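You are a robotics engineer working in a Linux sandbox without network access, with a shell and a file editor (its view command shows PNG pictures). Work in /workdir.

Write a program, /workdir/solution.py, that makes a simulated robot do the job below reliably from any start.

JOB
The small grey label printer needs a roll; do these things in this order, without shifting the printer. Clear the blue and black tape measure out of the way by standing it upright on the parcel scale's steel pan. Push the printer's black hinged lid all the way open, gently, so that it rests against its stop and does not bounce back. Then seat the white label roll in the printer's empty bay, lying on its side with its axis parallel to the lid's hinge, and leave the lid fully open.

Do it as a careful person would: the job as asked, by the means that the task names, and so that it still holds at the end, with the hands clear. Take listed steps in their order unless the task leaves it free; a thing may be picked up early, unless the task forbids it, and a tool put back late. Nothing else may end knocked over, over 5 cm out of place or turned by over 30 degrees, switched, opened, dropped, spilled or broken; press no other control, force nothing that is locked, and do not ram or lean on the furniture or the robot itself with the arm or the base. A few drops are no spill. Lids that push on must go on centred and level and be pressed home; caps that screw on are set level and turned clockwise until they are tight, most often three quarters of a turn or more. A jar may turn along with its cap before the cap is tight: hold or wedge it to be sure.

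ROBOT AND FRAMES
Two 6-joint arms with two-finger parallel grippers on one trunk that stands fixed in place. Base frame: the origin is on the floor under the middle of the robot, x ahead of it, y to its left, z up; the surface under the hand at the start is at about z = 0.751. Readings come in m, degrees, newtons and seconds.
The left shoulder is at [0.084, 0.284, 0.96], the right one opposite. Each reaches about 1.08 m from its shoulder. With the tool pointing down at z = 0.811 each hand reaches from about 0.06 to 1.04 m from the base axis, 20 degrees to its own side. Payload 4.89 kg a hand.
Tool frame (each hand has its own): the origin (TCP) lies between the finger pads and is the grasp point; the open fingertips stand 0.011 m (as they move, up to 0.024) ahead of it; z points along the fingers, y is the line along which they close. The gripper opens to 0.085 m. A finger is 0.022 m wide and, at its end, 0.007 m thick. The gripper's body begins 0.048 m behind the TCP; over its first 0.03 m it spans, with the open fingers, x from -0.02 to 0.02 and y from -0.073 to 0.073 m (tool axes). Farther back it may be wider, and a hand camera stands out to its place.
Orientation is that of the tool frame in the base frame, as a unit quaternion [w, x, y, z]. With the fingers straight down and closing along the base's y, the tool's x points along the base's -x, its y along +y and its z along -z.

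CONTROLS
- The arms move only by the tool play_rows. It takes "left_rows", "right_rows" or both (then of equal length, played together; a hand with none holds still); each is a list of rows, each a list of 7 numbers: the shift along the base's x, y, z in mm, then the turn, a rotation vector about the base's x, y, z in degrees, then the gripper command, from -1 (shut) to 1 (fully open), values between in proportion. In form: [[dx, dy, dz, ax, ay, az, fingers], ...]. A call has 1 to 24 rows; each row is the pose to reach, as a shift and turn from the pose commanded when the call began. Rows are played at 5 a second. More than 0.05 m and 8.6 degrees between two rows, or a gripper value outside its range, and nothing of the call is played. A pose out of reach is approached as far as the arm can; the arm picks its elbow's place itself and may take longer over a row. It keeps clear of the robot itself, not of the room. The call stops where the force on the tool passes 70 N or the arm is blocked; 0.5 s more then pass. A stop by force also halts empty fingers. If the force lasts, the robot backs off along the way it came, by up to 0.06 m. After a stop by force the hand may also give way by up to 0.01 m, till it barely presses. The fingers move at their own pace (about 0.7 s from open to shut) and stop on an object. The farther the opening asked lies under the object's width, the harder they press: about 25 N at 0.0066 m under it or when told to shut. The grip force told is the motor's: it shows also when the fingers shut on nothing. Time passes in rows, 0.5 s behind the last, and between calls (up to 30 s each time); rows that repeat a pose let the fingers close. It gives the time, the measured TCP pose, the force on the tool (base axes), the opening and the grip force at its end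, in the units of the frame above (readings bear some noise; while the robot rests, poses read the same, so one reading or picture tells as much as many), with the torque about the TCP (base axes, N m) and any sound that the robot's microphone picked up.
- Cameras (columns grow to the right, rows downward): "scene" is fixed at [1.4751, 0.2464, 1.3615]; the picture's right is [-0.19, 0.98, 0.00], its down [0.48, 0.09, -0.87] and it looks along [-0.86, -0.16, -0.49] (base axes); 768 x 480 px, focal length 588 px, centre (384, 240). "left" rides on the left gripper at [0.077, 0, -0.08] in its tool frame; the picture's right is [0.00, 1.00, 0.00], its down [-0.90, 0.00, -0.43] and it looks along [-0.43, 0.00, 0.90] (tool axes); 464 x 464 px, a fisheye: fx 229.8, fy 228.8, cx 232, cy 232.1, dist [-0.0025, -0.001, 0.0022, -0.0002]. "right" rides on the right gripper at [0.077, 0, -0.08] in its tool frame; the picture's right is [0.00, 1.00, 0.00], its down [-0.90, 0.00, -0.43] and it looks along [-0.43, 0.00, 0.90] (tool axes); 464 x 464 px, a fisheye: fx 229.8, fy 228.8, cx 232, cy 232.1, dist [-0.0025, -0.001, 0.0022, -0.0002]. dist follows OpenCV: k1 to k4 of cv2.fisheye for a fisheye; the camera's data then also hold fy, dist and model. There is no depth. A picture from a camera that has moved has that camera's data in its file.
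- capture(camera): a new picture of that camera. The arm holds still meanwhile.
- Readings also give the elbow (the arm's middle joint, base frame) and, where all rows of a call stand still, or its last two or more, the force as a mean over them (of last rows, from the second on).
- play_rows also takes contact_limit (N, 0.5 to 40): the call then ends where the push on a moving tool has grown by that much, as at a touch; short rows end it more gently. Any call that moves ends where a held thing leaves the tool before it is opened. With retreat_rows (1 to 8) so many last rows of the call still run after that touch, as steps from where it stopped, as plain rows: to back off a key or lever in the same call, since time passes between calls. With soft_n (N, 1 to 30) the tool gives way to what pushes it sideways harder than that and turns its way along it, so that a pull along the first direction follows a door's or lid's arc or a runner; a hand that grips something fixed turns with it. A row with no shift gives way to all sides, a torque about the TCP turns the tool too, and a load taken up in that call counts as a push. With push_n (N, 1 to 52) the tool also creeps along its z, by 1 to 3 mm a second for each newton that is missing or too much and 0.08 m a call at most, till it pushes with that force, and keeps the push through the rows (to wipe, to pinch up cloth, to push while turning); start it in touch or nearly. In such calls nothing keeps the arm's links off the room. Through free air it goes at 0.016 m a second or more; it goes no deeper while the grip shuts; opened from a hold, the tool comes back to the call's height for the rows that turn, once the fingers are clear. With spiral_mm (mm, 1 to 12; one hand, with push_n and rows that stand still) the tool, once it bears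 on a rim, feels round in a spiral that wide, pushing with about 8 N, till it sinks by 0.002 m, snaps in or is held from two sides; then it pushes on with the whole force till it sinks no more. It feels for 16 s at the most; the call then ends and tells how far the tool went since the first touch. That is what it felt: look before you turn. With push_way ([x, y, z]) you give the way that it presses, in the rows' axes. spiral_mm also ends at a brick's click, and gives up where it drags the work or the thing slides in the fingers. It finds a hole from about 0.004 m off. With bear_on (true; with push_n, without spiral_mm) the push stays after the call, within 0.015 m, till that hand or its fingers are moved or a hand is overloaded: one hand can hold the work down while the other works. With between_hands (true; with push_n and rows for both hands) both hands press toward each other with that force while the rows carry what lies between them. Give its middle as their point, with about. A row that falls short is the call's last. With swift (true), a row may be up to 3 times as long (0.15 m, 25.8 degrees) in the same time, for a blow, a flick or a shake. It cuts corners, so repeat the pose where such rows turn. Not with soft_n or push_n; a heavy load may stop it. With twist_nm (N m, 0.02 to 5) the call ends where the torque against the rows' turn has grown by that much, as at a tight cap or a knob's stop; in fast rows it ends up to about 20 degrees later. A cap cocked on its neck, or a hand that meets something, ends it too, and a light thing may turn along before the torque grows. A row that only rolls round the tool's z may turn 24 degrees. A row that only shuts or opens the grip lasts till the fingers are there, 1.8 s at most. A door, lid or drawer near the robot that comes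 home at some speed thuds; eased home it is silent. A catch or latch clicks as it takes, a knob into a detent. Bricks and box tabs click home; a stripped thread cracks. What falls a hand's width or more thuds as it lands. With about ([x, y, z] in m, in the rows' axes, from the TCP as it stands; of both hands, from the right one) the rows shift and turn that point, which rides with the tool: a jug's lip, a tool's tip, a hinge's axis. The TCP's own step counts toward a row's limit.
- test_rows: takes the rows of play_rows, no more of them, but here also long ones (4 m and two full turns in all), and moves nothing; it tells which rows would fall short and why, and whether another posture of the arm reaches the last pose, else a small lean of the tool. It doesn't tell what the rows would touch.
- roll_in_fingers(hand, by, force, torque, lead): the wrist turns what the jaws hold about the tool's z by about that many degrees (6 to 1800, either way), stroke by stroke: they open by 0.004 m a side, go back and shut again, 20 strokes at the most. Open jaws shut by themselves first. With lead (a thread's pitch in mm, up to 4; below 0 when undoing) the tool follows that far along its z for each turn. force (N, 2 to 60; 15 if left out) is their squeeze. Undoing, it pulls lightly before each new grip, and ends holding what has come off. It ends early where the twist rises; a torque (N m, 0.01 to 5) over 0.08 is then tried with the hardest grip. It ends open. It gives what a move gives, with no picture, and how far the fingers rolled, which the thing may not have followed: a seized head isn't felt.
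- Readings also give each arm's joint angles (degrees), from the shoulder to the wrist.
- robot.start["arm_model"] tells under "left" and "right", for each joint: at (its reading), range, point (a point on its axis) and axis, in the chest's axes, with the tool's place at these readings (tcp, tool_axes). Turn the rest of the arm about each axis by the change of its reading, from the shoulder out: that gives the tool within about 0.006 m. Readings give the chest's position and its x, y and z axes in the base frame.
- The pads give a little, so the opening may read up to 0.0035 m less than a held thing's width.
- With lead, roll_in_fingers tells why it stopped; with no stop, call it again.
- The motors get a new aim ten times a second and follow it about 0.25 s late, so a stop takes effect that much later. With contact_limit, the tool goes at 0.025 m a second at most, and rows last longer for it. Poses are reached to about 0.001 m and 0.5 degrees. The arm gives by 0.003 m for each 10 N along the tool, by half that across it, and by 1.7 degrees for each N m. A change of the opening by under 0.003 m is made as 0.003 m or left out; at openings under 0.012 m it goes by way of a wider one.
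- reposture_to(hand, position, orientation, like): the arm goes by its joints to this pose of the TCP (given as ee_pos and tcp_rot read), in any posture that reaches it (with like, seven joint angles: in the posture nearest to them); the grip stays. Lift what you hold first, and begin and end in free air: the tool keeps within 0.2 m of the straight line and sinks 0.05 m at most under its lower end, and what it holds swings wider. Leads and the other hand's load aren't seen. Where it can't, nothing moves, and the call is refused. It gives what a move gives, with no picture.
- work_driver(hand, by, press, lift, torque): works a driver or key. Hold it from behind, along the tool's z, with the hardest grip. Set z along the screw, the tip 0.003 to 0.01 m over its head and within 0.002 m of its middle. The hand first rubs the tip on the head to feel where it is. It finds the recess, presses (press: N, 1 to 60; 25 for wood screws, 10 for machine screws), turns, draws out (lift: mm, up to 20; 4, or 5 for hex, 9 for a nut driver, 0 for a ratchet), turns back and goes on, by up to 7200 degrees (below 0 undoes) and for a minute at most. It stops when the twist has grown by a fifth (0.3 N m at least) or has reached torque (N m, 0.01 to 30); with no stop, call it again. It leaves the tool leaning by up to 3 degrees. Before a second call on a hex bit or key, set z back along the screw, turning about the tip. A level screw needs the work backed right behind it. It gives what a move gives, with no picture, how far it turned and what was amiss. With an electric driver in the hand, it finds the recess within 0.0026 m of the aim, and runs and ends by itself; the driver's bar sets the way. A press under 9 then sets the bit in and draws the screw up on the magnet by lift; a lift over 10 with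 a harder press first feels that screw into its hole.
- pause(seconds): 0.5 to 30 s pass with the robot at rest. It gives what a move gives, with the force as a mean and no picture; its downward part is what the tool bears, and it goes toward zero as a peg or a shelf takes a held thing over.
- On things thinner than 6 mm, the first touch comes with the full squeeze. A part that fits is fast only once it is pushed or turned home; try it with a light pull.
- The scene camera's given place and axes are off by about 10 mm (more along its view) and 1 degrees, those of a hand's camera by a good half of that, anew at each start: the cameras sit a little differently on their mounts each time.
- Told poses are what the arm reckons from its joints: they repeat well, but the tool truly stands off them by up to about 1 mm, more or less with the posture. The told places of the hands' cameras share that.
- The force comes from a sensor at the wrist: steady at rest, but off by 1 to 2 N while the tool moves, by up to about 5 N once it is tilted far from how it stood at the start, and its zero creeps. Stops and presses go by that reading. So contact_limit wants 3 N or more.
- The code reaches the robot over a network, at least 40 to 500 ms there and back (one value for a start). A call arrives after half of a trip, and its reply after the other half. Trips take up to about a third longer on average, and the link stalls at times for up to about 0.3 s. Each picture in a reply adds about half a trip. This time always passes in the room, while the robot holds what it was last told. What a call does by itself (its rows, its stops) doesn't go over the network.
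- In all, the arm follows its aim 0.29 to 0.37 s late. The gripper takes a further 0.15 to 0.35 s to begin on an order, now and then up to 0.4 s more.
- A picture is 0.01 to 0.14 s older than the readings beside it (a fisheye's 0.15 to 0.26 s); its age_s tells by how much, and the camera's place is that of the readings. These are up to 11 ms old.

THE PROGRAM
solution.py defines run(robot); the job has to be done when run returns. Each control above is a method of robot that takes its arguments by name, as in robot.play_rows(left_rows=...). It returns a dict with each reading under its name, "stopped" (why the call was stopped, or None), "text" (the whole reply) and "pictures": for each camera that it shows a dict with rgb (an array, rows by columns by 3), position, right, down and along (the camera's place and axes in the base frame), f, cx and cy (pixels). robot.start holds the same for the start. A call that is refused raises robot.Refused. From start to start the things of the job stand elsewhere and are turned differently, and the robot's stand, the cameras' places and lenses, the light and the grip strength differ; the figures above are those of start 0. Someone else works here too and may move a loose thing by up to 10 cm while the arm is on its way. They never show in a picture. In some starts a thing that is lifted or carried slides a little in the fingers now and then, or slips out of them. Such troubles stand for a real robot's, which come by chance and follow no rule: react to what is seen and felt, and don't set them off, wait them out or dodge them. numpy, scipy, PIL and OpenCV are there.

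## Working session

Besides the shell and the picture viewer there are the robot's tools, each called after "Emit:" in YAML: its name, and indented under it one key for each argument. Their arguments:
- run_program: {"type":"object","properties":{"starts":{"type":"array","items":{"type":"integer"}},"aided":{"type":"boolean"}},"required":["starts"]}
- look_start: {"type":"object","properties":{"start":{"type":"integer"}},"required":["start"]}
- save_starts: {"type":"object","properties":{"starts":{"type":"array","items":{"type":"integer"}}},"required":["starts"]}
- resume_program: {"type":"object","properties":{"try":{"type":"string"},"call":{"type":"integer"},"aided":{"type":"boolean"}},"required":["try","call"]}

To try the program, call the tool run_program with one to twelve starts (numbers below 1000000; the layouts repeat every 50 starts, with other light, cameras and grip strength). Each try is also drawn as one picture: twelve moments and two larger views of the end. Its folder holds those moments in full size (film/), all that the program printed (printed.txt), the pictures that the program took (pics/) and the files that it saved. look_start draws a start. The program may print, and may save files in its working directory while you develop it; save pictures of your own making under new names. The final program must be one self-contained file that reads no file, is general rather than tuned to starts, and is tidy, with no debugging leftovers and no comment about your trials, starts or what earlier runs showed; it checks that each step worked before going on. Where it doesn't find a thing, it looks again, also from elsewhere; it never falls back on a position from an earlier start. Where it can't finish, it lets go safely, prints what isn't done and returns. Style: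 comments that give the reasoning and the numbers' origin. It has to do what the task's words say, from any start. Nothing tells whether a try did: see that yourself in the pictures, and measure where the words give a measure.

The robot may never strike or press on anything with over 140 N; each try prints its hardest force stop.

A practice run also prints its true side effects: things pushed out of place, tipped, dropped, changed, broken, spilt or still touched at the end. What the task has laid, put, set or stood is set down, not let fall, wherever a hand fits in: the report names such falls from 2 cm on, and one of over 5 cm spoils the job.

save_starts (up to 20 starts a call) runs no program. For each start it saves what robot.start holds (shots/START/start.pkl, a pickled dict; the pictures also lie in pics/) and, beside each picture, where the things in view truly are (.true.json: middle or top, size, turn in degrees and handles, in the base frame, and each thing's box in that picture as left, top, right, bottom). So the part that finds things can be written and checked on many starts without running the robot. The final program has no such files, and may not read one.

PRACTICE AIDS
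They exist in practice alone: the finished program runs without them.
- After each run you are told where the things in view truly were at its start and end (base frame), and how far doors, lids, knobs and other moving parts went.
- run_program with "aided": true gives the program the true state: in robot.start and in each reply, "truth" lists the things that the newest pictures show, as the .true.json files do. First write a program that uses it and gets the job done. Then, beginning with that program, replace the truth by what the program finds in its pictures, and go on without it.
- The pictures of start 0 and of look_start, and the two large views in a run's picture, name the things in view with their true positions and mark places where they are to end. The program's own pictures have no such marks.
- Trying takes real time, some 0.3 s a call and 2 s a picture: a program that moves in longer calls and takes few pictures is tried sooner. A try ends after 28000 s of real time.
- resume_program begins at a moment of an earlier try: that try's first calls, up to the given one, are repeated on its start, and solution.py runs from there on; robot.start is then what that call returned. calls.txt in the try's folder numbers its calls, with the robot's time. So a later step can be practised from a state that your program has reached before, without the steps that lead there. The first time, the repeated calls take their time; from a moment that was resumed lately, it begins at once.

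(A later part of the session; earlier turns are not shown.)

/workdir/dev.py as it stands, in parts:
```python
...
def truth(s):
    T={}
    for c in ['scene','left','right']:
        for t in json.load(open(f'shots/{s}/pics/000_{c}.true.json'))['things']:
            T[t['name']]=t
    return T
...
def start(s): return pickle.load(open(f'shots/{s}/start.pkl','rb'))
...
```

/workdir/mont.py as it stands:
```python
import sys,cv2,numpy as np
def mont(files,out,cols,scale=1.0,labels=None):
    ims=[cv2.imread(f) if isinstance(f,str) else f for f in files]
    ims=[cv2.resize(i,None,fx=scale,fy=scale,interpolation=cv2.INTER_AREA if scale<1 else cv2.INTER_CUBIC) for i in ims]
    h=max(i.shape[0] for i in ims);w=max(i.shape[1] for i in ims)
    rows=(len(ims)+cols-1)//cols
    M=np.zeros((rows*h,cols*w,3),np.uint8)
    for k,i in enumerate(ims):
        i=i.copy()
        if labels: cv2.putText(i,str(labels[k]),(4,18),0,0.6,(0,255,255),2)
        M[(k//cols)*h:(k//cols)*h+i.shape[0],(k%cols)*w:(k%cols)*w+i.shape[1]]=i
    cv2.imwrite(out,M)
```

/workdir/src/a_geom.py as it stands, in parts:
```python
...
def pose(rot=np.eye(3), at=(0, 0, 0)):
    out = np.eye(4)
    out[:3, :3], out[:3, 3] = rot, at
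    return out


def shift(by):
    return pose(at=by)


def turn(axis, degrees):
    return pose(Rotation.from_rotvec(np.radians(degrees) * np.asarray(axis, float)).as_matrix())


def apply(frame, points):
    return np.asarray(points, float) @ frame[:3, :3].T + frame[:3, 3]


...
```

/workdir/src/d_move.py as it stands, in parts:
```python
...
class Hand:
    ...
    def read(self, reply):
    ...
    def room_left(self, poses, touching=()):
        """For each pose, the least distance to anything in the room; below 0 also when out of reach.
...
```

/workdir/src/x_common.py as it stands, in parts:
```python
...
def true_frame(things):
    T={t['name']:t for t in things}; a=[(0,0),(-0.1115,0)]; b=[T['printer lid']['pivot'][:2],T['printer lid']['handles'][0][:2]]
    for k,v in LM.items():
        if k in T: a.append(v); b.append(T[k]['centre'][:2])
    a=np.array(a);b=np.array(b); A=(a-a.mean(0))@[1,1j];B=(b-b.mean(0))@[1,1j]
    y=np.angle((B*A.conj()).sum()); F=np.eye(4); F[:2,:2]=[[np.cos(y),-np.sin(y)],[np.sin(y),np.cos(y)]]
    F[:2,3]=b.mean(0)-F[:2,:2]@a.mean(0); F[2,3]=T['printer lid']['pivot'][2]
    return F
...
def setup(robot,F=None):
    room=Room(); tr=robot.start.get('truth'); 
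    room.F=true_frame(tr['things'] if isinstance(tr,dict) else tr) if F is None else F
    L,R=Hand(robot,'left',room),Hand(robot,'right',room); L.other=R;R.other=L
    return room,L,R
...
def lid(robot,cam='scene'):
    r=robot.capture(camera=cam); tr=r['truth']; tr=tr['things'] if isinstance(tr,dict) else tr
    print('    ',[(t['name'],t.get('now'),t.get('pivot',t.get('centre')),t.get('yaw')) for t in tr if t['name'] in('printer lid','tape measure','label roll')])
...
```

View /workdir/v/a.png

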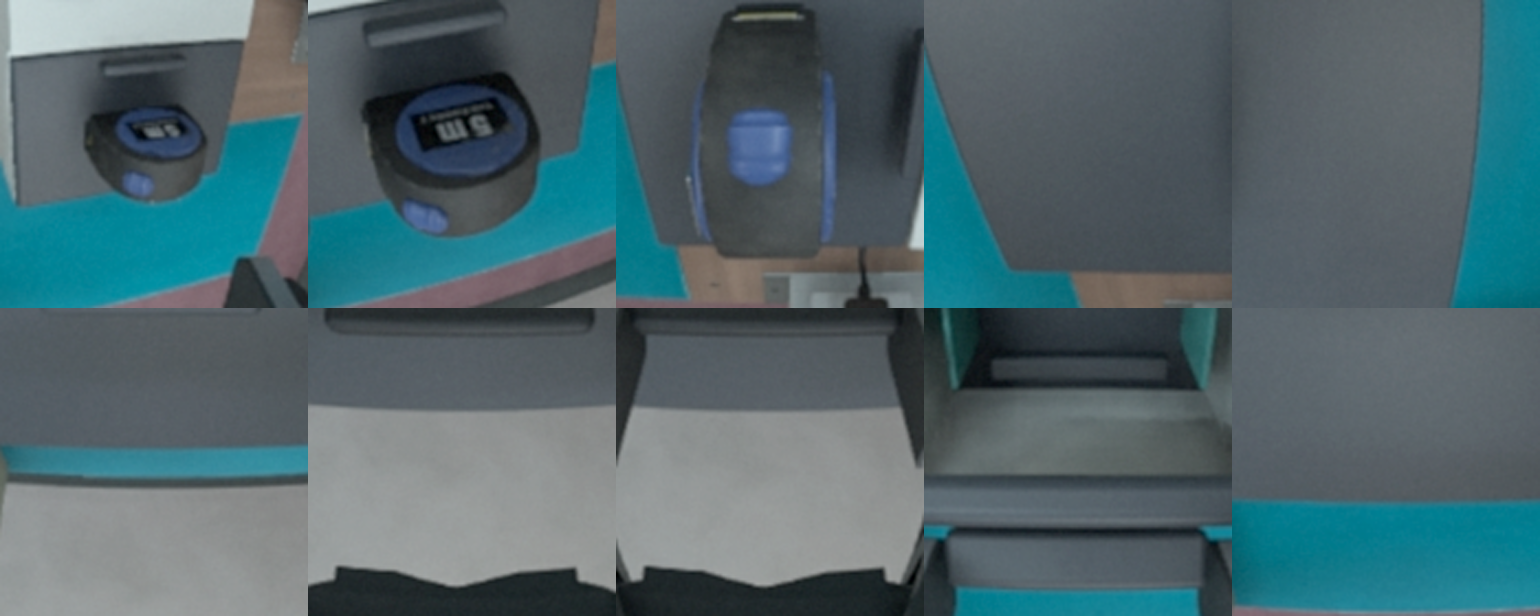

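```bash
cd /workdir && cat > src/e_plan.py <<'E'


# ---------------------------------------------------------------- ways to take hold
# Each generator yields (dislike, poses, note). The dislike is counted against the room, in metres,
# that the poses leave round the arm; the note tells the caller what was chosen.

DOWN = turn(Y, 180)  # fingers down, closing along y
FINGERTIP_HALF = 0.011


def tip(opening):
    """How far the fingertips stand ahead of the TCP: they swing on links 57 mm long."""
    return np.sqrt(0.0571 ** 2 - (opening / 2 - 0.005) ** 2) - 0.0325


def raised(by, place):
    return shift(by * Z) @ place


def about(point, rotation):
    return shift(point) @ rotation @ shift(-np.asarray(point))


def tape_grasps(tape):
    """By its two flat faces. The hand may lean freely in their plane; a slight tilt out of it,
    which only long reaches need, tips the tape measure into line with the pads."""
    grip_point = 0.010 * Z
    for flip, lean, tilt in itertools.product((0, 180), range(-40, 41, 10), range(-12, 13, 3)):
        hold = shift(grip_point) @ turn(Y, lean) @ turn(Z, flip) @ DOWN
        grasp = tape @ about(grip_point, turn(X, tilt)) @ hold
        further = tape @ about(grip_point, turn(X, 2 * tilt)) @ hold
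        yield (0.0012 * abs(tilt) + 0.004 * (lean / 30) ** 2,
               [further @ shift(-0.05 * Z), grasp, raised(0.01, grasp), raised(0.04, further)], hold)


def tape_placings(pan, hold):
    """Anywhere well inside the pan, the nearer its middle the better, facing any way."""
    for x, y, yaw in itertools.product(np.linspace(-0.09, 0.09, 5), np.linspace(-0.05, 0.05, 3), range(0, 360, 20)):
        tape = pan @ shift((x, y, TAPE_FOOT)) @ turn(Z, yaw)
        yield 0.1 * np.hypot(x, y), [raised(0.10, tape @ hold), tape @ hold, tape @ hold @ shift(-0.07 * Z)], tape


def rib_levers(printer):
    """The rib pinched by its ends, one fingertip's front corner resting on the white top before the lid.

    Rocking over that corner prises the lid up against the printer's own body.
    """
    for side, (yaw, tilt) in itertools.product((1, -1), ((8, 4), (8, 12), (9, 16), (11, 19), (13, 22))):
        attitude = turn(Z, side * yaw) @ turn(Y, -tilt) @ DOWN
        corner = apply(attitude, (FINGERTIP_HALF, side * 0.032, tip(RIB_LENGTH) + 0.001))
        u = RIB_U - 0.0175 - corner[0]
        pinch = shift((u, side * (RIB_U - u) * np.tan(np.radians(-yaw)), TOP_Z - corner[2])) @ attitude
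        rocked = about((RIB_U - 0.0175, 0, TOP_Z + 0.009), turn(Y, -ROCK)) @ pinch
        for flip in (0, 180):
            poses = [printer @ p @ turn(Z, flip) for p in (raised(0.03, pinch), pinch, rocked, raised(0.03, rocked))]
            yield 0.0011 * abs(tilt - 12), poses, None


def rib_pulls(printer):
    """The rib pinched across, for a plain pull."""
    for flip, lean in itertools.product((90, -90), (-25, -18, -10, 10, 18, 25)):
        attitude = turn(X, lean) @ turn(Z, flip) @ DOWN
        low = -FINGERTIP_HALF * np.sign(attitude[2, 0])
        pinch = printer @ shift((RIB_U, -0.003 * np.sign(lean), TOP_Z + 0.002)) @ attitude @ shift((-low, 0, -tip(RIB_THICK)))
        yield 0.0005 * abs(lean), [raised(0.022, pinch), pinch], None


def lid_sweeps(printer):
    """Shut fingers that come in from one side, under the lid's free corner, and follow its arc."""
    for side, flip, yaw, swing, lean in itertools.product((1, -1), (90, -90), (0, 15, 30, 45), (0, 15, 30, 45), (45, 52)):
        def finger(angle, inward, side=side, flip=flip, yaw=yaw, swing=swing, lean=lean):
            """The pose in which the fingertip lies under a lid at that angle, so far in from its side."""
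            attitude = turn(Z, -side * (yaw + swing * angle / 100)) @ turn(X, side * lean) @ turn(Z, flip) @ DOWN
            corner = (-FINGERTIP_HALF * np.sign(attitude[2, 0]), 0.004 * np.sign(attitude[0, 1]), tip(0))
            at = apply(turn(Y, angle - LID_AJAR), (-0.108, side * (inward - LID_HALF), -0.0028))
            return printer @ shift(at) @ attitude @ shift(-np.array(corner))

        if 25 <= yaw + swing <= 60:
            yield (0.0003 * abs(yaw - 30) + 0.0001 * swing + 0.0005 * (lean - 45),
                   [raised(0.04, finger(LID_AJAR, -0.012)), finger(LID_AJAR, 0), finger(50, 0.01), finger(104, 0.016), finger(95, -0.03)], finger)


def roll_grasps(roll, printer):
    """Across the roll, the fingertips just past its middle; and the way down into the bay with that hold.

    The hand leans to the front there, away from the open lid.
    """
    for end, lean, tilt, way in itertools.product((0, 180), (0, -6, 6, -12, 12, -18, 18), range(-30, 31, 10), (90, -90)):
        hold = turn(Y, lean) @ DOWN @ shift((ROLL_PAST - tip(2 * ROLL_RADIUS)) * Z)
        grasp = roll @ turn(Z, end) @ turn(X, tilt) @ hold
        seat = printer @ shift(ROLL_RELEASE) @ turn(Y, -13) @ turn(Z, way) @ hold
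        yield (0.0003 * abs(tilt) + 0.0006 * abs(lean),
               [grasp @ shift(-0.07 * Z), grasp, raised(0.06, grasp), shift(-0.012 * printer[:3, 0]) @ raised(0.085, seat), seat], hold)
E
cat > t12.py <<'E'
exec(open('src/a_geom.py').read()+open('src/c_arm.py').read()+open('src/d_move.py').read()+open('src/x_common.py').read()+open('src/e_plan.py').read())
import dev,time
TOP_Z=0.0055;RIB_U=-0.1115;RIB_LENGTH=0.06;RIB_THICK=0.008;ROCK=20;LID_AJAR=2.5;LID_HALF=0.0845;TAPE_FOOT=0.034;ROLL_PAST=0.005;ROLL_RADIUS=0.04;ROLL_RELEASE=(-0.06,0,-0.012)
class Rb: pass
def best(h,opts,touch):
    opts=list(opts); P=np.array([o[1] for o in opts]); m=h.room_left(P,touch).reshape(P.shape[:2])
    sc=np.minimum(m.min(1),0.025)-[o[0] for o in opts]; k=sc.argmax()
    return opts[k],m[k]
for s in range(40):
    r=Rb(); r.start=dev.start(s); room,L,R=setup(r,dev.true_frame(s)); F=room.F; T=dev.truth(s)
    h,o=(R,L) if s in(13,19) else (L,R)
    o.pose=pose(DOWN[:3,:3],(0.42,-0.45 if o is R else 0.45,1.22)); out=[]; t0=time.time()
    def show(n,b): out.append('%s %4.1f %3.0f@%d'%(n,b[0][0]*1000,b[1].min()*1000,b[1].argmin())); return b[0]
    room.extra=[]
    g=show('tape',best(h,tape_grasps(F@shift((-0.06,0,0.0395))@turn(Z,90)),('printer',)))
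    if 'scale platter' in T:
        p=T['scale platter']; show('place',best(h,tape_placings(shift(p['top'])@turn(Z,p['yaw']),g[2]),()))
    show('lever',best(h,rib_levers(F),('printer',)))
    show('pull',best(h,rib_pulls(F),('printer',)))
    show('sweep',best(h,lid_sweeps(F),('printer',)))
    if 'label roll' in T:
        p=T['label roll']; show('roll',best(h,roll_grasps(shift(p['centre'])@turn(Z,p['yaw']),F),('printer','bench')))
    print('%2d'%s,*out,'%.1fs'%(time.time()-t0),sep=' | ')
E
python3 t12.py
```

```text
 0 | tape  1.8  22@0 | place  0.0  42@0 | lever  0.0  13@1 | pull  5.0  26@1 | sweep  1.5  24@4 | roll  7.2  31@4 | 0.2s
 1 | tape  0.4  37@1 | place  0.0  38@0 | lever  0.0  26@1 | pull  5.0  44@1 | sweep  1.5  24@4 | roll  6.6  24@1 | 0.2s
 2 | tape  1.8  36@1 | place  0.0  51@0 | lever  0.0  11@1 | pull  5.0  24@1 | sweep  1.5  24@4 | roll  7.2  27@4 | 0.2s
 3 | tape  0.4  23@1 | place  4.5  34@0 | lever  0.0  15@1 | pull  5.0  28@1 | sweep  1.5  24@4 | roll  7.2  32@4 | 0.2s
 4 | tape  1.8 -12@0 | place 10.3  34@0 | lever 11.0  -7@0 | pull  9.0  -4@0 | sweep  6.0  20@1 | roll 10.8   7@4 | 0.2s
 5 | tape 14.8  17@2 | place  0.0 -12@0 | lever 11.0  18@0 | pull  5.0  15@0 | sweep  0.0   1@0 | roll  7.2  25@4 | 0.2s
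 6 | tape  0.4  28@1 | place  4.5  38@0 | lever  0.0  20@1 | pull  5.0  34@1 | sweep  1.5  24@4 | roll  3.6  24@4 | 0.2s
 7 | tape  4.0  36@3 | place  0.0  65@0 | lever  0.0   4@1 | pull  9.0  33@1 | sweep  1.5  24@4 | roll 10.8  25@4 | 0.2s
 8 | tape  1.8  30@1 | place  0.0  50@0 | lever  0.0  10@1 | pull  5.0  28@1 | sweep  1.5  24@4 | roll  7.2  21@4 | 0.2s
 9 | tape  0.4  38@1 | place  0.0  31@0 | lever  0.0  27@1 | pull  5.0  44@1 | sweep  1.5  24@4 | roll  3.6  24@1 | 0.2s
10 | tape 12.6  23@2 | place  6.7  48@0 | lever 11.0  17@1 | pull  9.0  35@0 | sweep  6.5  24@4 | roll  7.2  22@4 | 0.2s
11 | tape  1.8  28@1 | place  0.0  50@0 | lever  0.0   5@1 | pull  9.0  34@1 | sweep  1.5  24@4 | roll 10.8  25@4 | 0.2s
12 | tape  4.0  41@1 | place  6.7  27@0 | lever  0.0  27@1 | pull  5.0  41@1 | sweep  3.0  32@4 | roll  3.6  34@4 | 0.2s
13 | tape  0.0  48@0 | place  0.0 -12@0 | lever  0.0  34@2 | pull  5.0  58@0 | sweep  0.0  26@1 | roll  3.0  42@2 | 0.2s
14 | tape  4.0  33@0 | place  0.0  56@0 | lever  0.0   1@1 | pull  9.0  29@1 | sweep  1.5  24@4 | roll 10.8  22@4 | 0.2s
15 | tape  1.8  29@1 | place  0.0  50@0 | lever  0.0   8@1 | pull  5.0  22@1 | sweep  1.5  24@4 | roll 10.8  25@4 | 0.2s
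16 | tape  5.4  35@2 | place  0.0  36@0 | lever 11.0  18@1 | pull  9.0  37@1 | sweep  1.5  24@4 | roll  7.2  24@4 | 0.2s
17 | tape  0.4  24@1 | place  0.0  41@0 | lever  0.0  14@1 | pull  5.0  32@1 | sweep  1.5  24@4 | roll  7.2  27@4 | 0.2s
18 | tape 12.6  33@2 | place  4.5  30@0 | lever 11.0  14@1 | pull  9.0  31@0 | sweep  6.5  28@0 | roll 10.8  25@4 | 0.2s
19 | tape  0.0  43@0 | place  0.0 -12@0 | lever  0.0  34@2 | pull  5.0  52@0 | sweep  0.0  26@1 | roll 10.8  25@4 | 0.2s
20 | tape  1.8  23@0 | place  0.0  89@1 | lever  0.0   1@1 | pull  9.0  29@1 | sweep  1.5  24@4 | roll 10.8  25@4 | 0.2s
21 | tape  0.0  27@1 | place  0.0  38@0 | lever  0.0  32@1 | pull  5.0  50@1 | sweep  1.5  24@4 | roll  0.0  23@4 | 0.2s
22 | tape  0.4  41@1 | place  0.0  29@0 | lever  0.0  29@1 | pull  5.0  47@1 | sweep  1.5  24@4 | roll  3.6  35@4 | 0.2s
23 | tape  5.4  32@2 | place  0.0  39@0 | lever 11.0  22@1 | pull  5.0  21@1 | sweep  3.0  32@4 | roll 10.2  28@4 | 0.2s
24 | tape  1.8  19@3 | place  0.0  38@0 | lever  0.0   0@1 | pull  9.0  27@1 | sweep  1.5  24@4 | roll 10.8  24@4 | 0.2s
25 | tape  9.0  35@2 | place  0.0  42@0 | lever 11.0  22@2 | pull  5.0  22@1 | sweep  3.0  32@4 | roll  7.2  29@4 | 0.2s
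26 | tape  0.4  40@2 | place  4.5  40@0 | lever  0.0  28@1 | pull  5.0  44@1 | sweep  1.5  24@4 | roll  3.6  35@4 | 0.2s
27 | tape  7.6  36@1 | place  0.0  89@1 | lever  0.0  -4@1 | pull  9.0  22@1 | sweep  1.5  24@4 | roll 10.8  22@4 | 0.2s
28 | tape  1.8  32@1 | place  0.0  46@0 | lever  0.0  11@1 | pull  5.0  27@1 | sweep  1.5  24@4 | roll  7.2  24@4 | 0.2s
29 | tape 14.8  10@2 | place 10.3  19@0 | lever  0.0  17@1 | pull  5.0   8@0 | sweep  9.5   4@1 | roll  3.6  24@4 | 0.2s
30 | tape  9.0  32@2 | place  4.5  25@0 | lever 11.0  21@1 | pull  9.0  39@0 | sweep  3.0  32@4 | roll  7.2  27@4 | 0.2s
31 | tape  7.6  37@1 | place  0.0  50@0 | lever  0.0  -0@1 | pull  9.0  26@1 | sweep  1.5  24@4 | roll 10.8  23@4 | 0.2s
32 | tape  4.0  36@2 | place  5.0  31@0 | lever  0.0  23@1 | pull  5.0  37@1 | sweep  3.0  32@4 | roll  3.6  30@4 | 0.2s
33 | tape  0.4  34@2 | place  0.0  31@0 | lever  0.0  23@1 | pull  5.0  36@1 | sweep  1.5  24@4 | roll  3.6  28@0 | 0.2s
34 | tape 16.2  27@2 | place  4.5  32@0 | lever 11.0   8@1 | pull  9.0  24@1 | sweep  6.0  13@3 | roll 10.8  25@4 | 0.2s
35 | tape 14.4  12@1 | place  0.0 -12@0 | lever  0.0  20@1 | pull  5.0 -12@1 | sweep  9.5   3@3 | roll  3.6  28@4 | 0.2s
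36 | tape  0.4  26@1 | place  6.7  31@0 | lever  0.0  18@1 | pull  5.0  32@1 | sweep  1.5  24@4 | roll  3.6  22@4 | 0.2s
37 | tape  5.4  25@2 | place  0.0  89@1 | lever 11.0  16@1 | pull  9.0  34@0 | sweep  3.0  32@4 | roll  7.2  22@4 | 0.2s
38 | tape  0.4  27@1 | place  4.5  26@0 | lever  0.0  18@1 | pull  5.0  31@1 | sweep  1.5  24@4 | roll  3.6  23@4 | 0.2s
39 | tape  0.0  27@1 | place  6.7  28@0 | lever  0.0  34@2 | pull  5.0  53@1 | sweep  1.5  24@4 | roll  0.0  28@4 | 0.2s
```

```bash
cd /workdir && python3 - <<'E'
s=open('src/e_plan.py').read()
a=s.index('def tape_grasps'); b=s.index('def tape_placings')
s=s[:a]+'''def tape_grasps(tape):
    """By its two flat faces. The hand may lean freely in their plane; a tilt out of it, which only
    long reaches need, tips the tape measure over its foot's edge into line with the pads."""
    for flip, lean, tilt in itertools.product((0, 180), range(-40, 41, 5), range(-18, 19, 3)):
        hold = shift(0.010 * Z) @ turn(Y, lean) @ turn(Z, flip) @ DOWN
        grasp = tape @ about((0, -0.014 * np.sign(tilt), 0.008 - TAPE_FOOT), turn(X, tilt)) @ hold
        eased = about(grasp[:3, 3], turn(tape[:3, 0], 5 * np.sign(tilt))) @ grasp
        yield 0.001 * abs(tilt) + 0.004 * (lean / 30) ** 2, [eased @ shift(-0.055 * Z), grasp, raised(0.035, eased)], hold


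'''+s[b:]
s=s.replace("corner = (-FINGERTIP_HALF * np.sign(attitude[2, 0]), 0.004 * np.sign(attitude[0, 1]), tip(0))","corner = (FINGERTIP_HALF * np.sign(attitude[2, 0]), 0.004 * np.sign(side * attitude[1, 1]), tip(0))")
s=s.replace("(0, 15, 30, 45), (0, 15, 30, 45), (45, 52)):","range(20, 61, 10), (0, 15), (45, 52)):").replace("25 <= yaw + swing <= 60","25 <= yaw + swing <= 75")
open('src/e_plan.py','w').write(s)
s=open('t12.py').read()
s=s.replace("sc=np.minimum(m.min(1),0.025)-[o[0] for o in opts]","sc=-0.05*np.exp(-m.min(1)/0.01)-[o[0] for o in opts]")
s=s.replace("show('sweep',best(h,lid_sweeps(F),('printer',)))","w=show('sweep',best(h,lid_sweeps(F),('printer',))); out[-1]+=str(w[2].__defaults__)")
open('t12.py','w').write(s)
E
python3 t12.py
```

```text
 0 | tape  1.0  30@0 | place  0.0  34@0 | lever  0.0  13@1 | pull  5.0  26@1 | sweep  4.5  36@4(1, 90, 40, 15, 45) | roll  7.2  31@4 | 0.3s
 1 | tape  1.0  46@1 | place  0.0  68@0 | lever  0.0  26@1 | pull  5.0  44@1 | sweep  4.5  36@4(1, 90, 40, 15, 45) | roll  6.6  24@1 | 0.3s
 2 | tape  1.8  34@0 | place  0.0  64@0 | lever  0.0  11@1 | pull  5.0  24@1 | sweep  4.5  36@4(1, 90, 40, 15, 45) | roll  7.2  27@4 | 0.3s
 3 | tape  1.0  26@0 | place  0.0  30@0 | lever  0.0  15@1 | pull  5.0  28@1 | sweep  4.5  36@4(1, 90, 40, 15, 45) | roll  7.2  33@4 | 0.2s
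 4 | tape 17.8  22@1 | place  6.7  46@0 | lever 11.0  -7@0 | pull  9.0  -4@0 | sweep 10.5  28@4(1, 90, 60, 15, 45) | roll 10.8   7@4 | 0.2s
 5 | tape 16.0  33@1 | place  0.0 -12@0 | lever 11.0  18@0 | pull  5.0  15@0 | sweep 10.5  29@4(1, 90, 60, 15, 45) | roll  7.2  25@4 | 0.2s
 6 | tape  1.0  38@1 | place  0.0  46@0 | lever  0.0  20@1 | pull  5.0  34@1 | sweep  4.5  36@4(1, 90, 40, 15, 45) | roll  3.6  24@4 | 0.2s
 7 | tape  4.0  36@2 | place  0.0  89@1 | lever 11.0  10@1 | pull  9.0  33@1 | sweep  4.5  36@4(1, 90, 40, 15, 45) | roll 10.8  25@4 | 0.2s
 8 | tape  2.8  37@1 | place  0.0  89@1 | lever  0.0  10@1 | pull  5.0  28@1 | sweep  4.5  36@4(1, 90, 40, 15, 45) | roll 10.8  32@4 | 0.2s
 9 | tape  1.0  47@1 | place  0.0  89@1 | lever  0.0  27@1 | pull  5.0  44@1 | sweep  4.5  36@4(1, 90, 40, 15, 45) | roll  3.6  24@1 | 0.2s
10 | tape  7.0  23@1 | place 10.3  53@0 | lever 11.0  17@1 | pull  9.0  35@0 | sweep  7.5  36@4(1, 90, 50, 15, 45) | roll  7.2  22@4 | 0.2s
11 | tape  1.8  28@1 | place  0.0  62@0 | lever 11.0  15@1 | pull  9.0  34@1 | sweep  4.5  36@4(1, 90, 40, 15, 45) | roll 10.8  32@4 | 0.2s
12 | tape  3.4  41@1 | place  6.7  27@0 | lever  0.0  27@1 | pull  5.0  41@1 | sweep  4.5  36@4(1, 90, 40, 15, 45) | roll  3.6  34@4 | 0.2s
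13 | tape  0.0 103@1 | place  0.0 -12@0 | lever  0.0  48@2 | pull  5.0  82@1 | sweep  6.0  30@1(-1, -90, 50, 0, 45) | roll  3.0  42@2 | 0.2s
14 | tape  4.0  29@0 | place  0.0  89@0 | lever 11.0   8@1 | pull  9.0  29@1 | sweep  4.5  36@4(1, 90, 40, 15, 45) | roll 10.8  22@4 | 0.2s
15 | tape  2.8  37@0 | place  0.0  84@0 | lever 11.0  16@1 | pull  9.0  37@1 | sweep  4.5  36@4(1, 90, 40, 15, 45) | roll 10.8  32@4 | 0.2s
16 | tape  1.0  23@1 | place  0.0  25@0 | lever 11.0  18@1 | pull  9.0  37@1 | sweep  4.5  36@4(1, 90, 40, 15, 45) | roll  7.2  24@4 | 0.3s
17 | tape  1.8  37@1 | place  0.0  89@1 | lever  0.0  14@1 | pull  5.0  32@1 | sweep  4.5  36@4(1, 90, 40, 15, 45) | roll  7.2  27@4 | 0.2s
18 | tape  7.8  27@1 | place  5.0  50@0 | lever 11.0  14@1 | pull  9.0  31@0 | sweep  7.5  46@4(1, 90, 50, 15, 45) | roll 10.8  32@4 | 0.2s
19 | tape  0.0 102@1 | place  0.0 -12@0 | lever  0.0  44@2 | pull  5.0  82@1 | sweep  6.0  30@1(-1, -90, 50, 0, 45) | roll 10.8  25@4 | 0.3s
20 | tape  5.8  36@1 | place  0.0  89@1 | lever 11.0  12@1 | pull  9.0  29@1 | sweep  4.5  36@4(1, 90, 40, 15, 45) | roll 10.8  29@4 | 0.2s
21 | tape  0.4  45@1 | place  0.0  87@1 | lever  0.0  32@1 | pull  5.0  50@1 | sweep  4.5  36@4(1, 90, 40, 15, 45) | roll  3.6  37@4 | 0.2s
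22 | tape  0.4  41@1 | place  0.0  54@0 | lever  0.0  29@1 | pull  5.0  47@1 | sweep  4.5  36@4(1, 90, 40, 15, 45) | roll  3.6  35@4 | 0.2s
23 | tape  4.8  38@1 | place  0.0  57@0 | lever 11.0  22@1 | pull  9.0  41@1 | sweep  4.5  36@4(1, 90, 40, 15, 45) | roll  7.2  22@1 | 0.2s
24 | tape  7.0  39@1 | place  0.0  80@0 | lever 11.0   9@1 | pull  9.0  27@1 | sweep  4.5  36@4(1, 90, 40, 15, 45) | roll 10.8  24@4 | 0.2s
25 | tape  4.0  31@1 | place  4.5  60@0 | lever  7.7  18@1 | pull  9.0  42@1 | sweep  4.5  29@4(1, 90, 40, 15, 45) | roll  7.2  29@4 | 0.2s
26 | tape  0.4  40@2 | place  4.5  52@0 | lever  0.0  28@1 | pull  5.0  44@1 | sweep  4.5  36@4(1, -90, 40, 15, 45) | roll  3.6  35@4 | 0.2s
27 | tape  7.0  37@1 | place  0.0  80@2 | lever 11.0   7@1 | pull 12.5  36@1 | sweep  4.5  36@4(1, 90, 40, 15, 45) | roll 10.8  22@4 | 0.2s
28 | tape  2.8  41@1 | place  0.0  89@1 | lever  0.0  11@1 | pull  5.0  27@1 | sweep  4.5  36@4(1, 90, 40, 15, 45) | roll  7.2  24@4 | 0.2s
29 | tape 12.4  29@1 | place 10.3  25@0 | lever  0.0  17@1 | pull  5.0   8@0 | sweep 10.5  34@4(1, 90, 60, 15, 45) | roll  3.6  24@4 | 0.2s
30 | tape  4.0  28@1 | place  5.0  41@0 | lever 11.0  21@1 | pull  9.0  39@0 | sweep  7.5  46@4(1, 90, 50, 15, 45) | roll  7.2  27@4 | 0.2s
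31 | tape  7.0  37@1 | place  0.0  86@0 | lever 11.0   8@1 | pull  9.0  26@1 | sweep  4.5  36@4(1, 90, 40, 15, 45) | roll 10.8  23@4 | 0.2s
32 | tape  3.4  36@1 | place  5.0  33@0 | lever  0.0  23@1 | pull  5.0  37@1 | sweep  4.5  36@4(1, 90, 40, 15, 45) | roll  3.6  30@4 | 0.2s
33 | tape  0.4  34@1 | place  0.0  36@0 | lever  0.0  23@1 | pull  5.0  36@1 | sweep  4.5  36@4(1, 90, 40, 15, 45) | roll  3.6  29@4 | 0.2s
34 | tape 10.8  22@1 | place  5.0  58@0 | lever 11.0   8@1 | pull  9.0  24@1 | sweep 10.5  46@1(1, 90, 60, 15, 45) | roll 10.8  25@4 | 0.2s
35 | tape 12.1  25@1 | place  0.0 -12@0 | lever  0.0  20@1 | pull  5.0 -12@1 | sweep 10.5  31@4(1, 90, 60, 15, 45) | roll  3.6  28@4 | 0.2s
36 | tape  1.0  36@1 | place  6.7  57@0 | lever  0.0  18@1 | pull  5.0  32@1 | sweep  4.5  36@4(1, 90, 40, 15, 45) | roll  7.2  36@4 | 0.2s
37 | tape  4.8  31@1 | place  0.0  89@1 | lever 11.0  16@1 | pull  9.0  34@0 | sweep  4.5  33@4(1, 90, 40, 15, 45) | roll 10.8  32@4 | 0.3s
38 | tape  0.4  27@1 | place  5.0  56@0 | lever  0.0  18@1 | pull  5.0  31@1 | sweep  4.5  36@4(1, 90, 40, 15, 45) | roll  7.2  37@4 | 0.3s
39 | tape  0.4  49@1 | place  5.0  53@0 | lever  0.0  34@2 | pull  5.0  53@1 | sweep  4.5  36@4(1, 90, 40, 15, 45) | roll  0.0  28@4 | 0.3s
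```

```bash
cd /workdir && cat > t13.py <<'E'
exec(open('t12.py').read().split('for s in range(40)')[0])
for s in (4,5,10,13,19,29,34,35):
    r=Rb(); r.start=dev.start(s); room,L,R=setup(r,dev.true_frame(s)); F=room.F; T=dev.truth(s)
    p=T['scale platter']; pan=shift(p['top'])@turn(Z,p['yaw']); print(s,p['top'],p['yaw'],F[:3,3])
    for h,o in ((L,R),(R,L)):
        o.pose=pose(DOWN[:3,:3],(0.42,-0.45 if o is R else 0.45,1.22)); out=[]
        G=list(tape_grasps(F@shift((-0.06,0,0.0395))@turn(Z,90)))
        for k in range(0,17,2):
            g=best(h,G[13*k:13*k+13]+G[13*(k+17):13*(k+17)+13],('printer',)); pl=best(h,tape_placings(pan,g[0][2]),())
            out.append('%d: %.0f/%.0f %.0f/%.0f'%(5*k-40,g[0][0]*1000,g[1].min()*1000,pl[0][0]*1000,pl[1].min()*1000))
        print('  ',h.side,*out,sep=' | ')
E
python3 t13.py
```

```text
4 [0.877, -0.225, 0.817] 3.0 [1.0039 0.1819 0.874 ]
   | left | -40: 7/-12 4/62 | -30: 22/30 7/37 | -20: 17/13 10/59 | -10: 18/-7 0/-12 | 0: 15/-30 0/-12 | 10: 18/-49 0/-12 | 20: 20/-39 10/41 | 30: 22/-24 7/64 | 40: 7/-9 4/62
   | right | -40: 7/-12 0/52 | -30: 4/-12 0/68 | -20: 2/-12 0/47 | -10: 0/-12 5/55 | 0: 0/-12 5/18 | 10: 0/-12 5/55 | 20: 2/-12 0/47 | 30: 4/-12 0/68 | 40: 7/-12 0/52
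5 [0.804, -0.328, 0.813] -100.0 [0.9828 0.0598 0.87  ]
   | left | -40: 7/-12 5/55 | -30: 22/25 7/28 | -20: 17/31 10/36 | -10: 12/19 0/-12 | 0: 18/-2 0/-12 | 10: 18/-31 0/-12 | 20: 20/-47 10/30 | 30: 22/-41 7/28 | 40: 25/-28 5/55
   | right | -40: 10/33 0/57 | -30: 13/36 0/64 | -20: 17/38 0/30 | -10: 18/21 4/34 | 0: 0/-12 9/36 | 10: 0/-12 4/34 | 20: 2/-12 0/30 | 30: 4/-12 0/64 | 40: 7/-12 0/57
10 [0.92, -0.116, 0.812] -76.0 [1.0101 0.2801 0.869 ]
   | left | -40: 25/40 0/58 | -30: 16/31 4/47 | -20: 11/34 7/55 | -10: 6/14 10/42 | 0: 18/-3 0/-12 | 10: 15/-30 10/37 | 20: 11/-50 7/48 | 30: 22/-41 4/47 | 40: 25/-25 0/42
   | right | -40: 7/-12 0/42 | -30: 4/-12 0/41 | -20: 2/-12 0/28 | -10: 0/-12 7/45 | 0: 0/-12 10/32 | 10: 0/-12 7/45 | 20: 2/-12 0/28 | 30: 4/-12 0/41 | 40: 7/-12 0/42
13 [0.933, 0.161, 0.807] 52.0 [ 0.6394 -0.0279  0.864 ]
   | left | -40: 7/57 7/20 | -30: 4/72 5/27 | -20: 2/86 0/25 | -10: 0/96 0/34 | 0: 0/98 5/48 | 10: 0/98 0/34 | 20: 2/86 0/25 | 30: 4/72 5/27 | 40: 7/52 7/20
   | right | -40: 25/9 4/32 | -30: 4/32 7/30 | -20: 2/77 9/30 | -10: 0/98 0/-12 | 0: 0/103 0/-12 | 10: 0/89 0/-12 | 20: 2/74 9/33 | 30: 4/57 4/31 | 40: 7/51 4/32
19 [0.961, 0.184, 0.812] 51.0 [0.6638 0.0009 0.869 ]
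   | left | -40: 7/57 10/20 | -30: 4/72 7/26 | -20: 2/86 0/20 | -10: 0/91 4/34 | 0: 0/95 7/43 | 10: 0/98 4/34 | 20: 2/86 0/20 | 30: 4/72 7/26 | 40: 7/52 10/20
   | right | -40: 7/-12 4/22 | -30: 19/22 9/32 | -20: 2/45 0/-12 | -10: 0/87 0/-12 | 0: 0/102 0/-12 | 10: 0/89 0/-12 | 20: 2/74 0/-12 | 30: 4/57 9/27 | 40: 7/44 9/34
29 [0.858, -0.209, 0.813] -96.0 [1.0056 0.1078 0.87  ]
   | left | -40: 7/-12 0/55 | -30: 22/27 4/47 | -20: 17/31 7/51 | -10: 12/29 10/25 | 0: 9/8 0/-12 | 10: 18/-20 10/19 | 20: 11/-45 7/37 | 30: 22/-48 4/38 | 40: 7/-31 0/55
   | right | -40: 25/35 0/55 | -30: 22/13 0/75 | -20: 2/-12 0/73 | -10: 0/-12 0/51 | 0: 0/-12 4/51 | 10: 0/-12 0/51 | 20: 2/-12 0/73 | 30: 4/-12 0/75 | 40: 7/-12 0/55
34 [0.794, -0.238, 0.818] -103.0 [0.9578 0.0693 0.875 ]
   | left | -40: 25/25 0/50 | -30: 19/36 0/53 | -20: 11/22 5/58 | -10: 18/11 7/33 | 0: 18/-14 0/-12 | 10: 15/-39 7/28 | 20: 17/-50 5/40 | 30: 22/-33 0/40 | 40: 25/-17 0/50
   | right | -40: 7/33 0/64 | -30: 7/29 0/76 | -20: 11/31 0/89 | -10: 15/31 0/72 | 0: 18/2 0/35 | 10: 0/-12 0/72 | 20: 2/-12 0/89 | 30: 4/-12 0/76 | 40: 7/-12 0/64
35 [0.861, -0.206, 0.813] -96.0 [1.0105 0.1097 0.87  ]
   | left | -40: 7/-12 0/54 | -30: 22/22 4/38 | -20: 20/44 7/51 | -10: 15/38 10/24 | 0: 9/11 0/-12 | 10: 18/-18 10/17 | 20: 11/-47 7/38 | 30: 22/-49 4/38 | 40: 7/-34 0/54
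   | right | -40: 25/28 0/55 | -30: 4/-12 0/75 | -20: 2/-12 0/70 | -10: 0/-12 0/48 | 0: 0/-12 4/49 | 10: 0/-12 0/48 | 20: 2/-12 0/70 | 30: 4/-12 0/75 | 40: 7/-12 0/55
```

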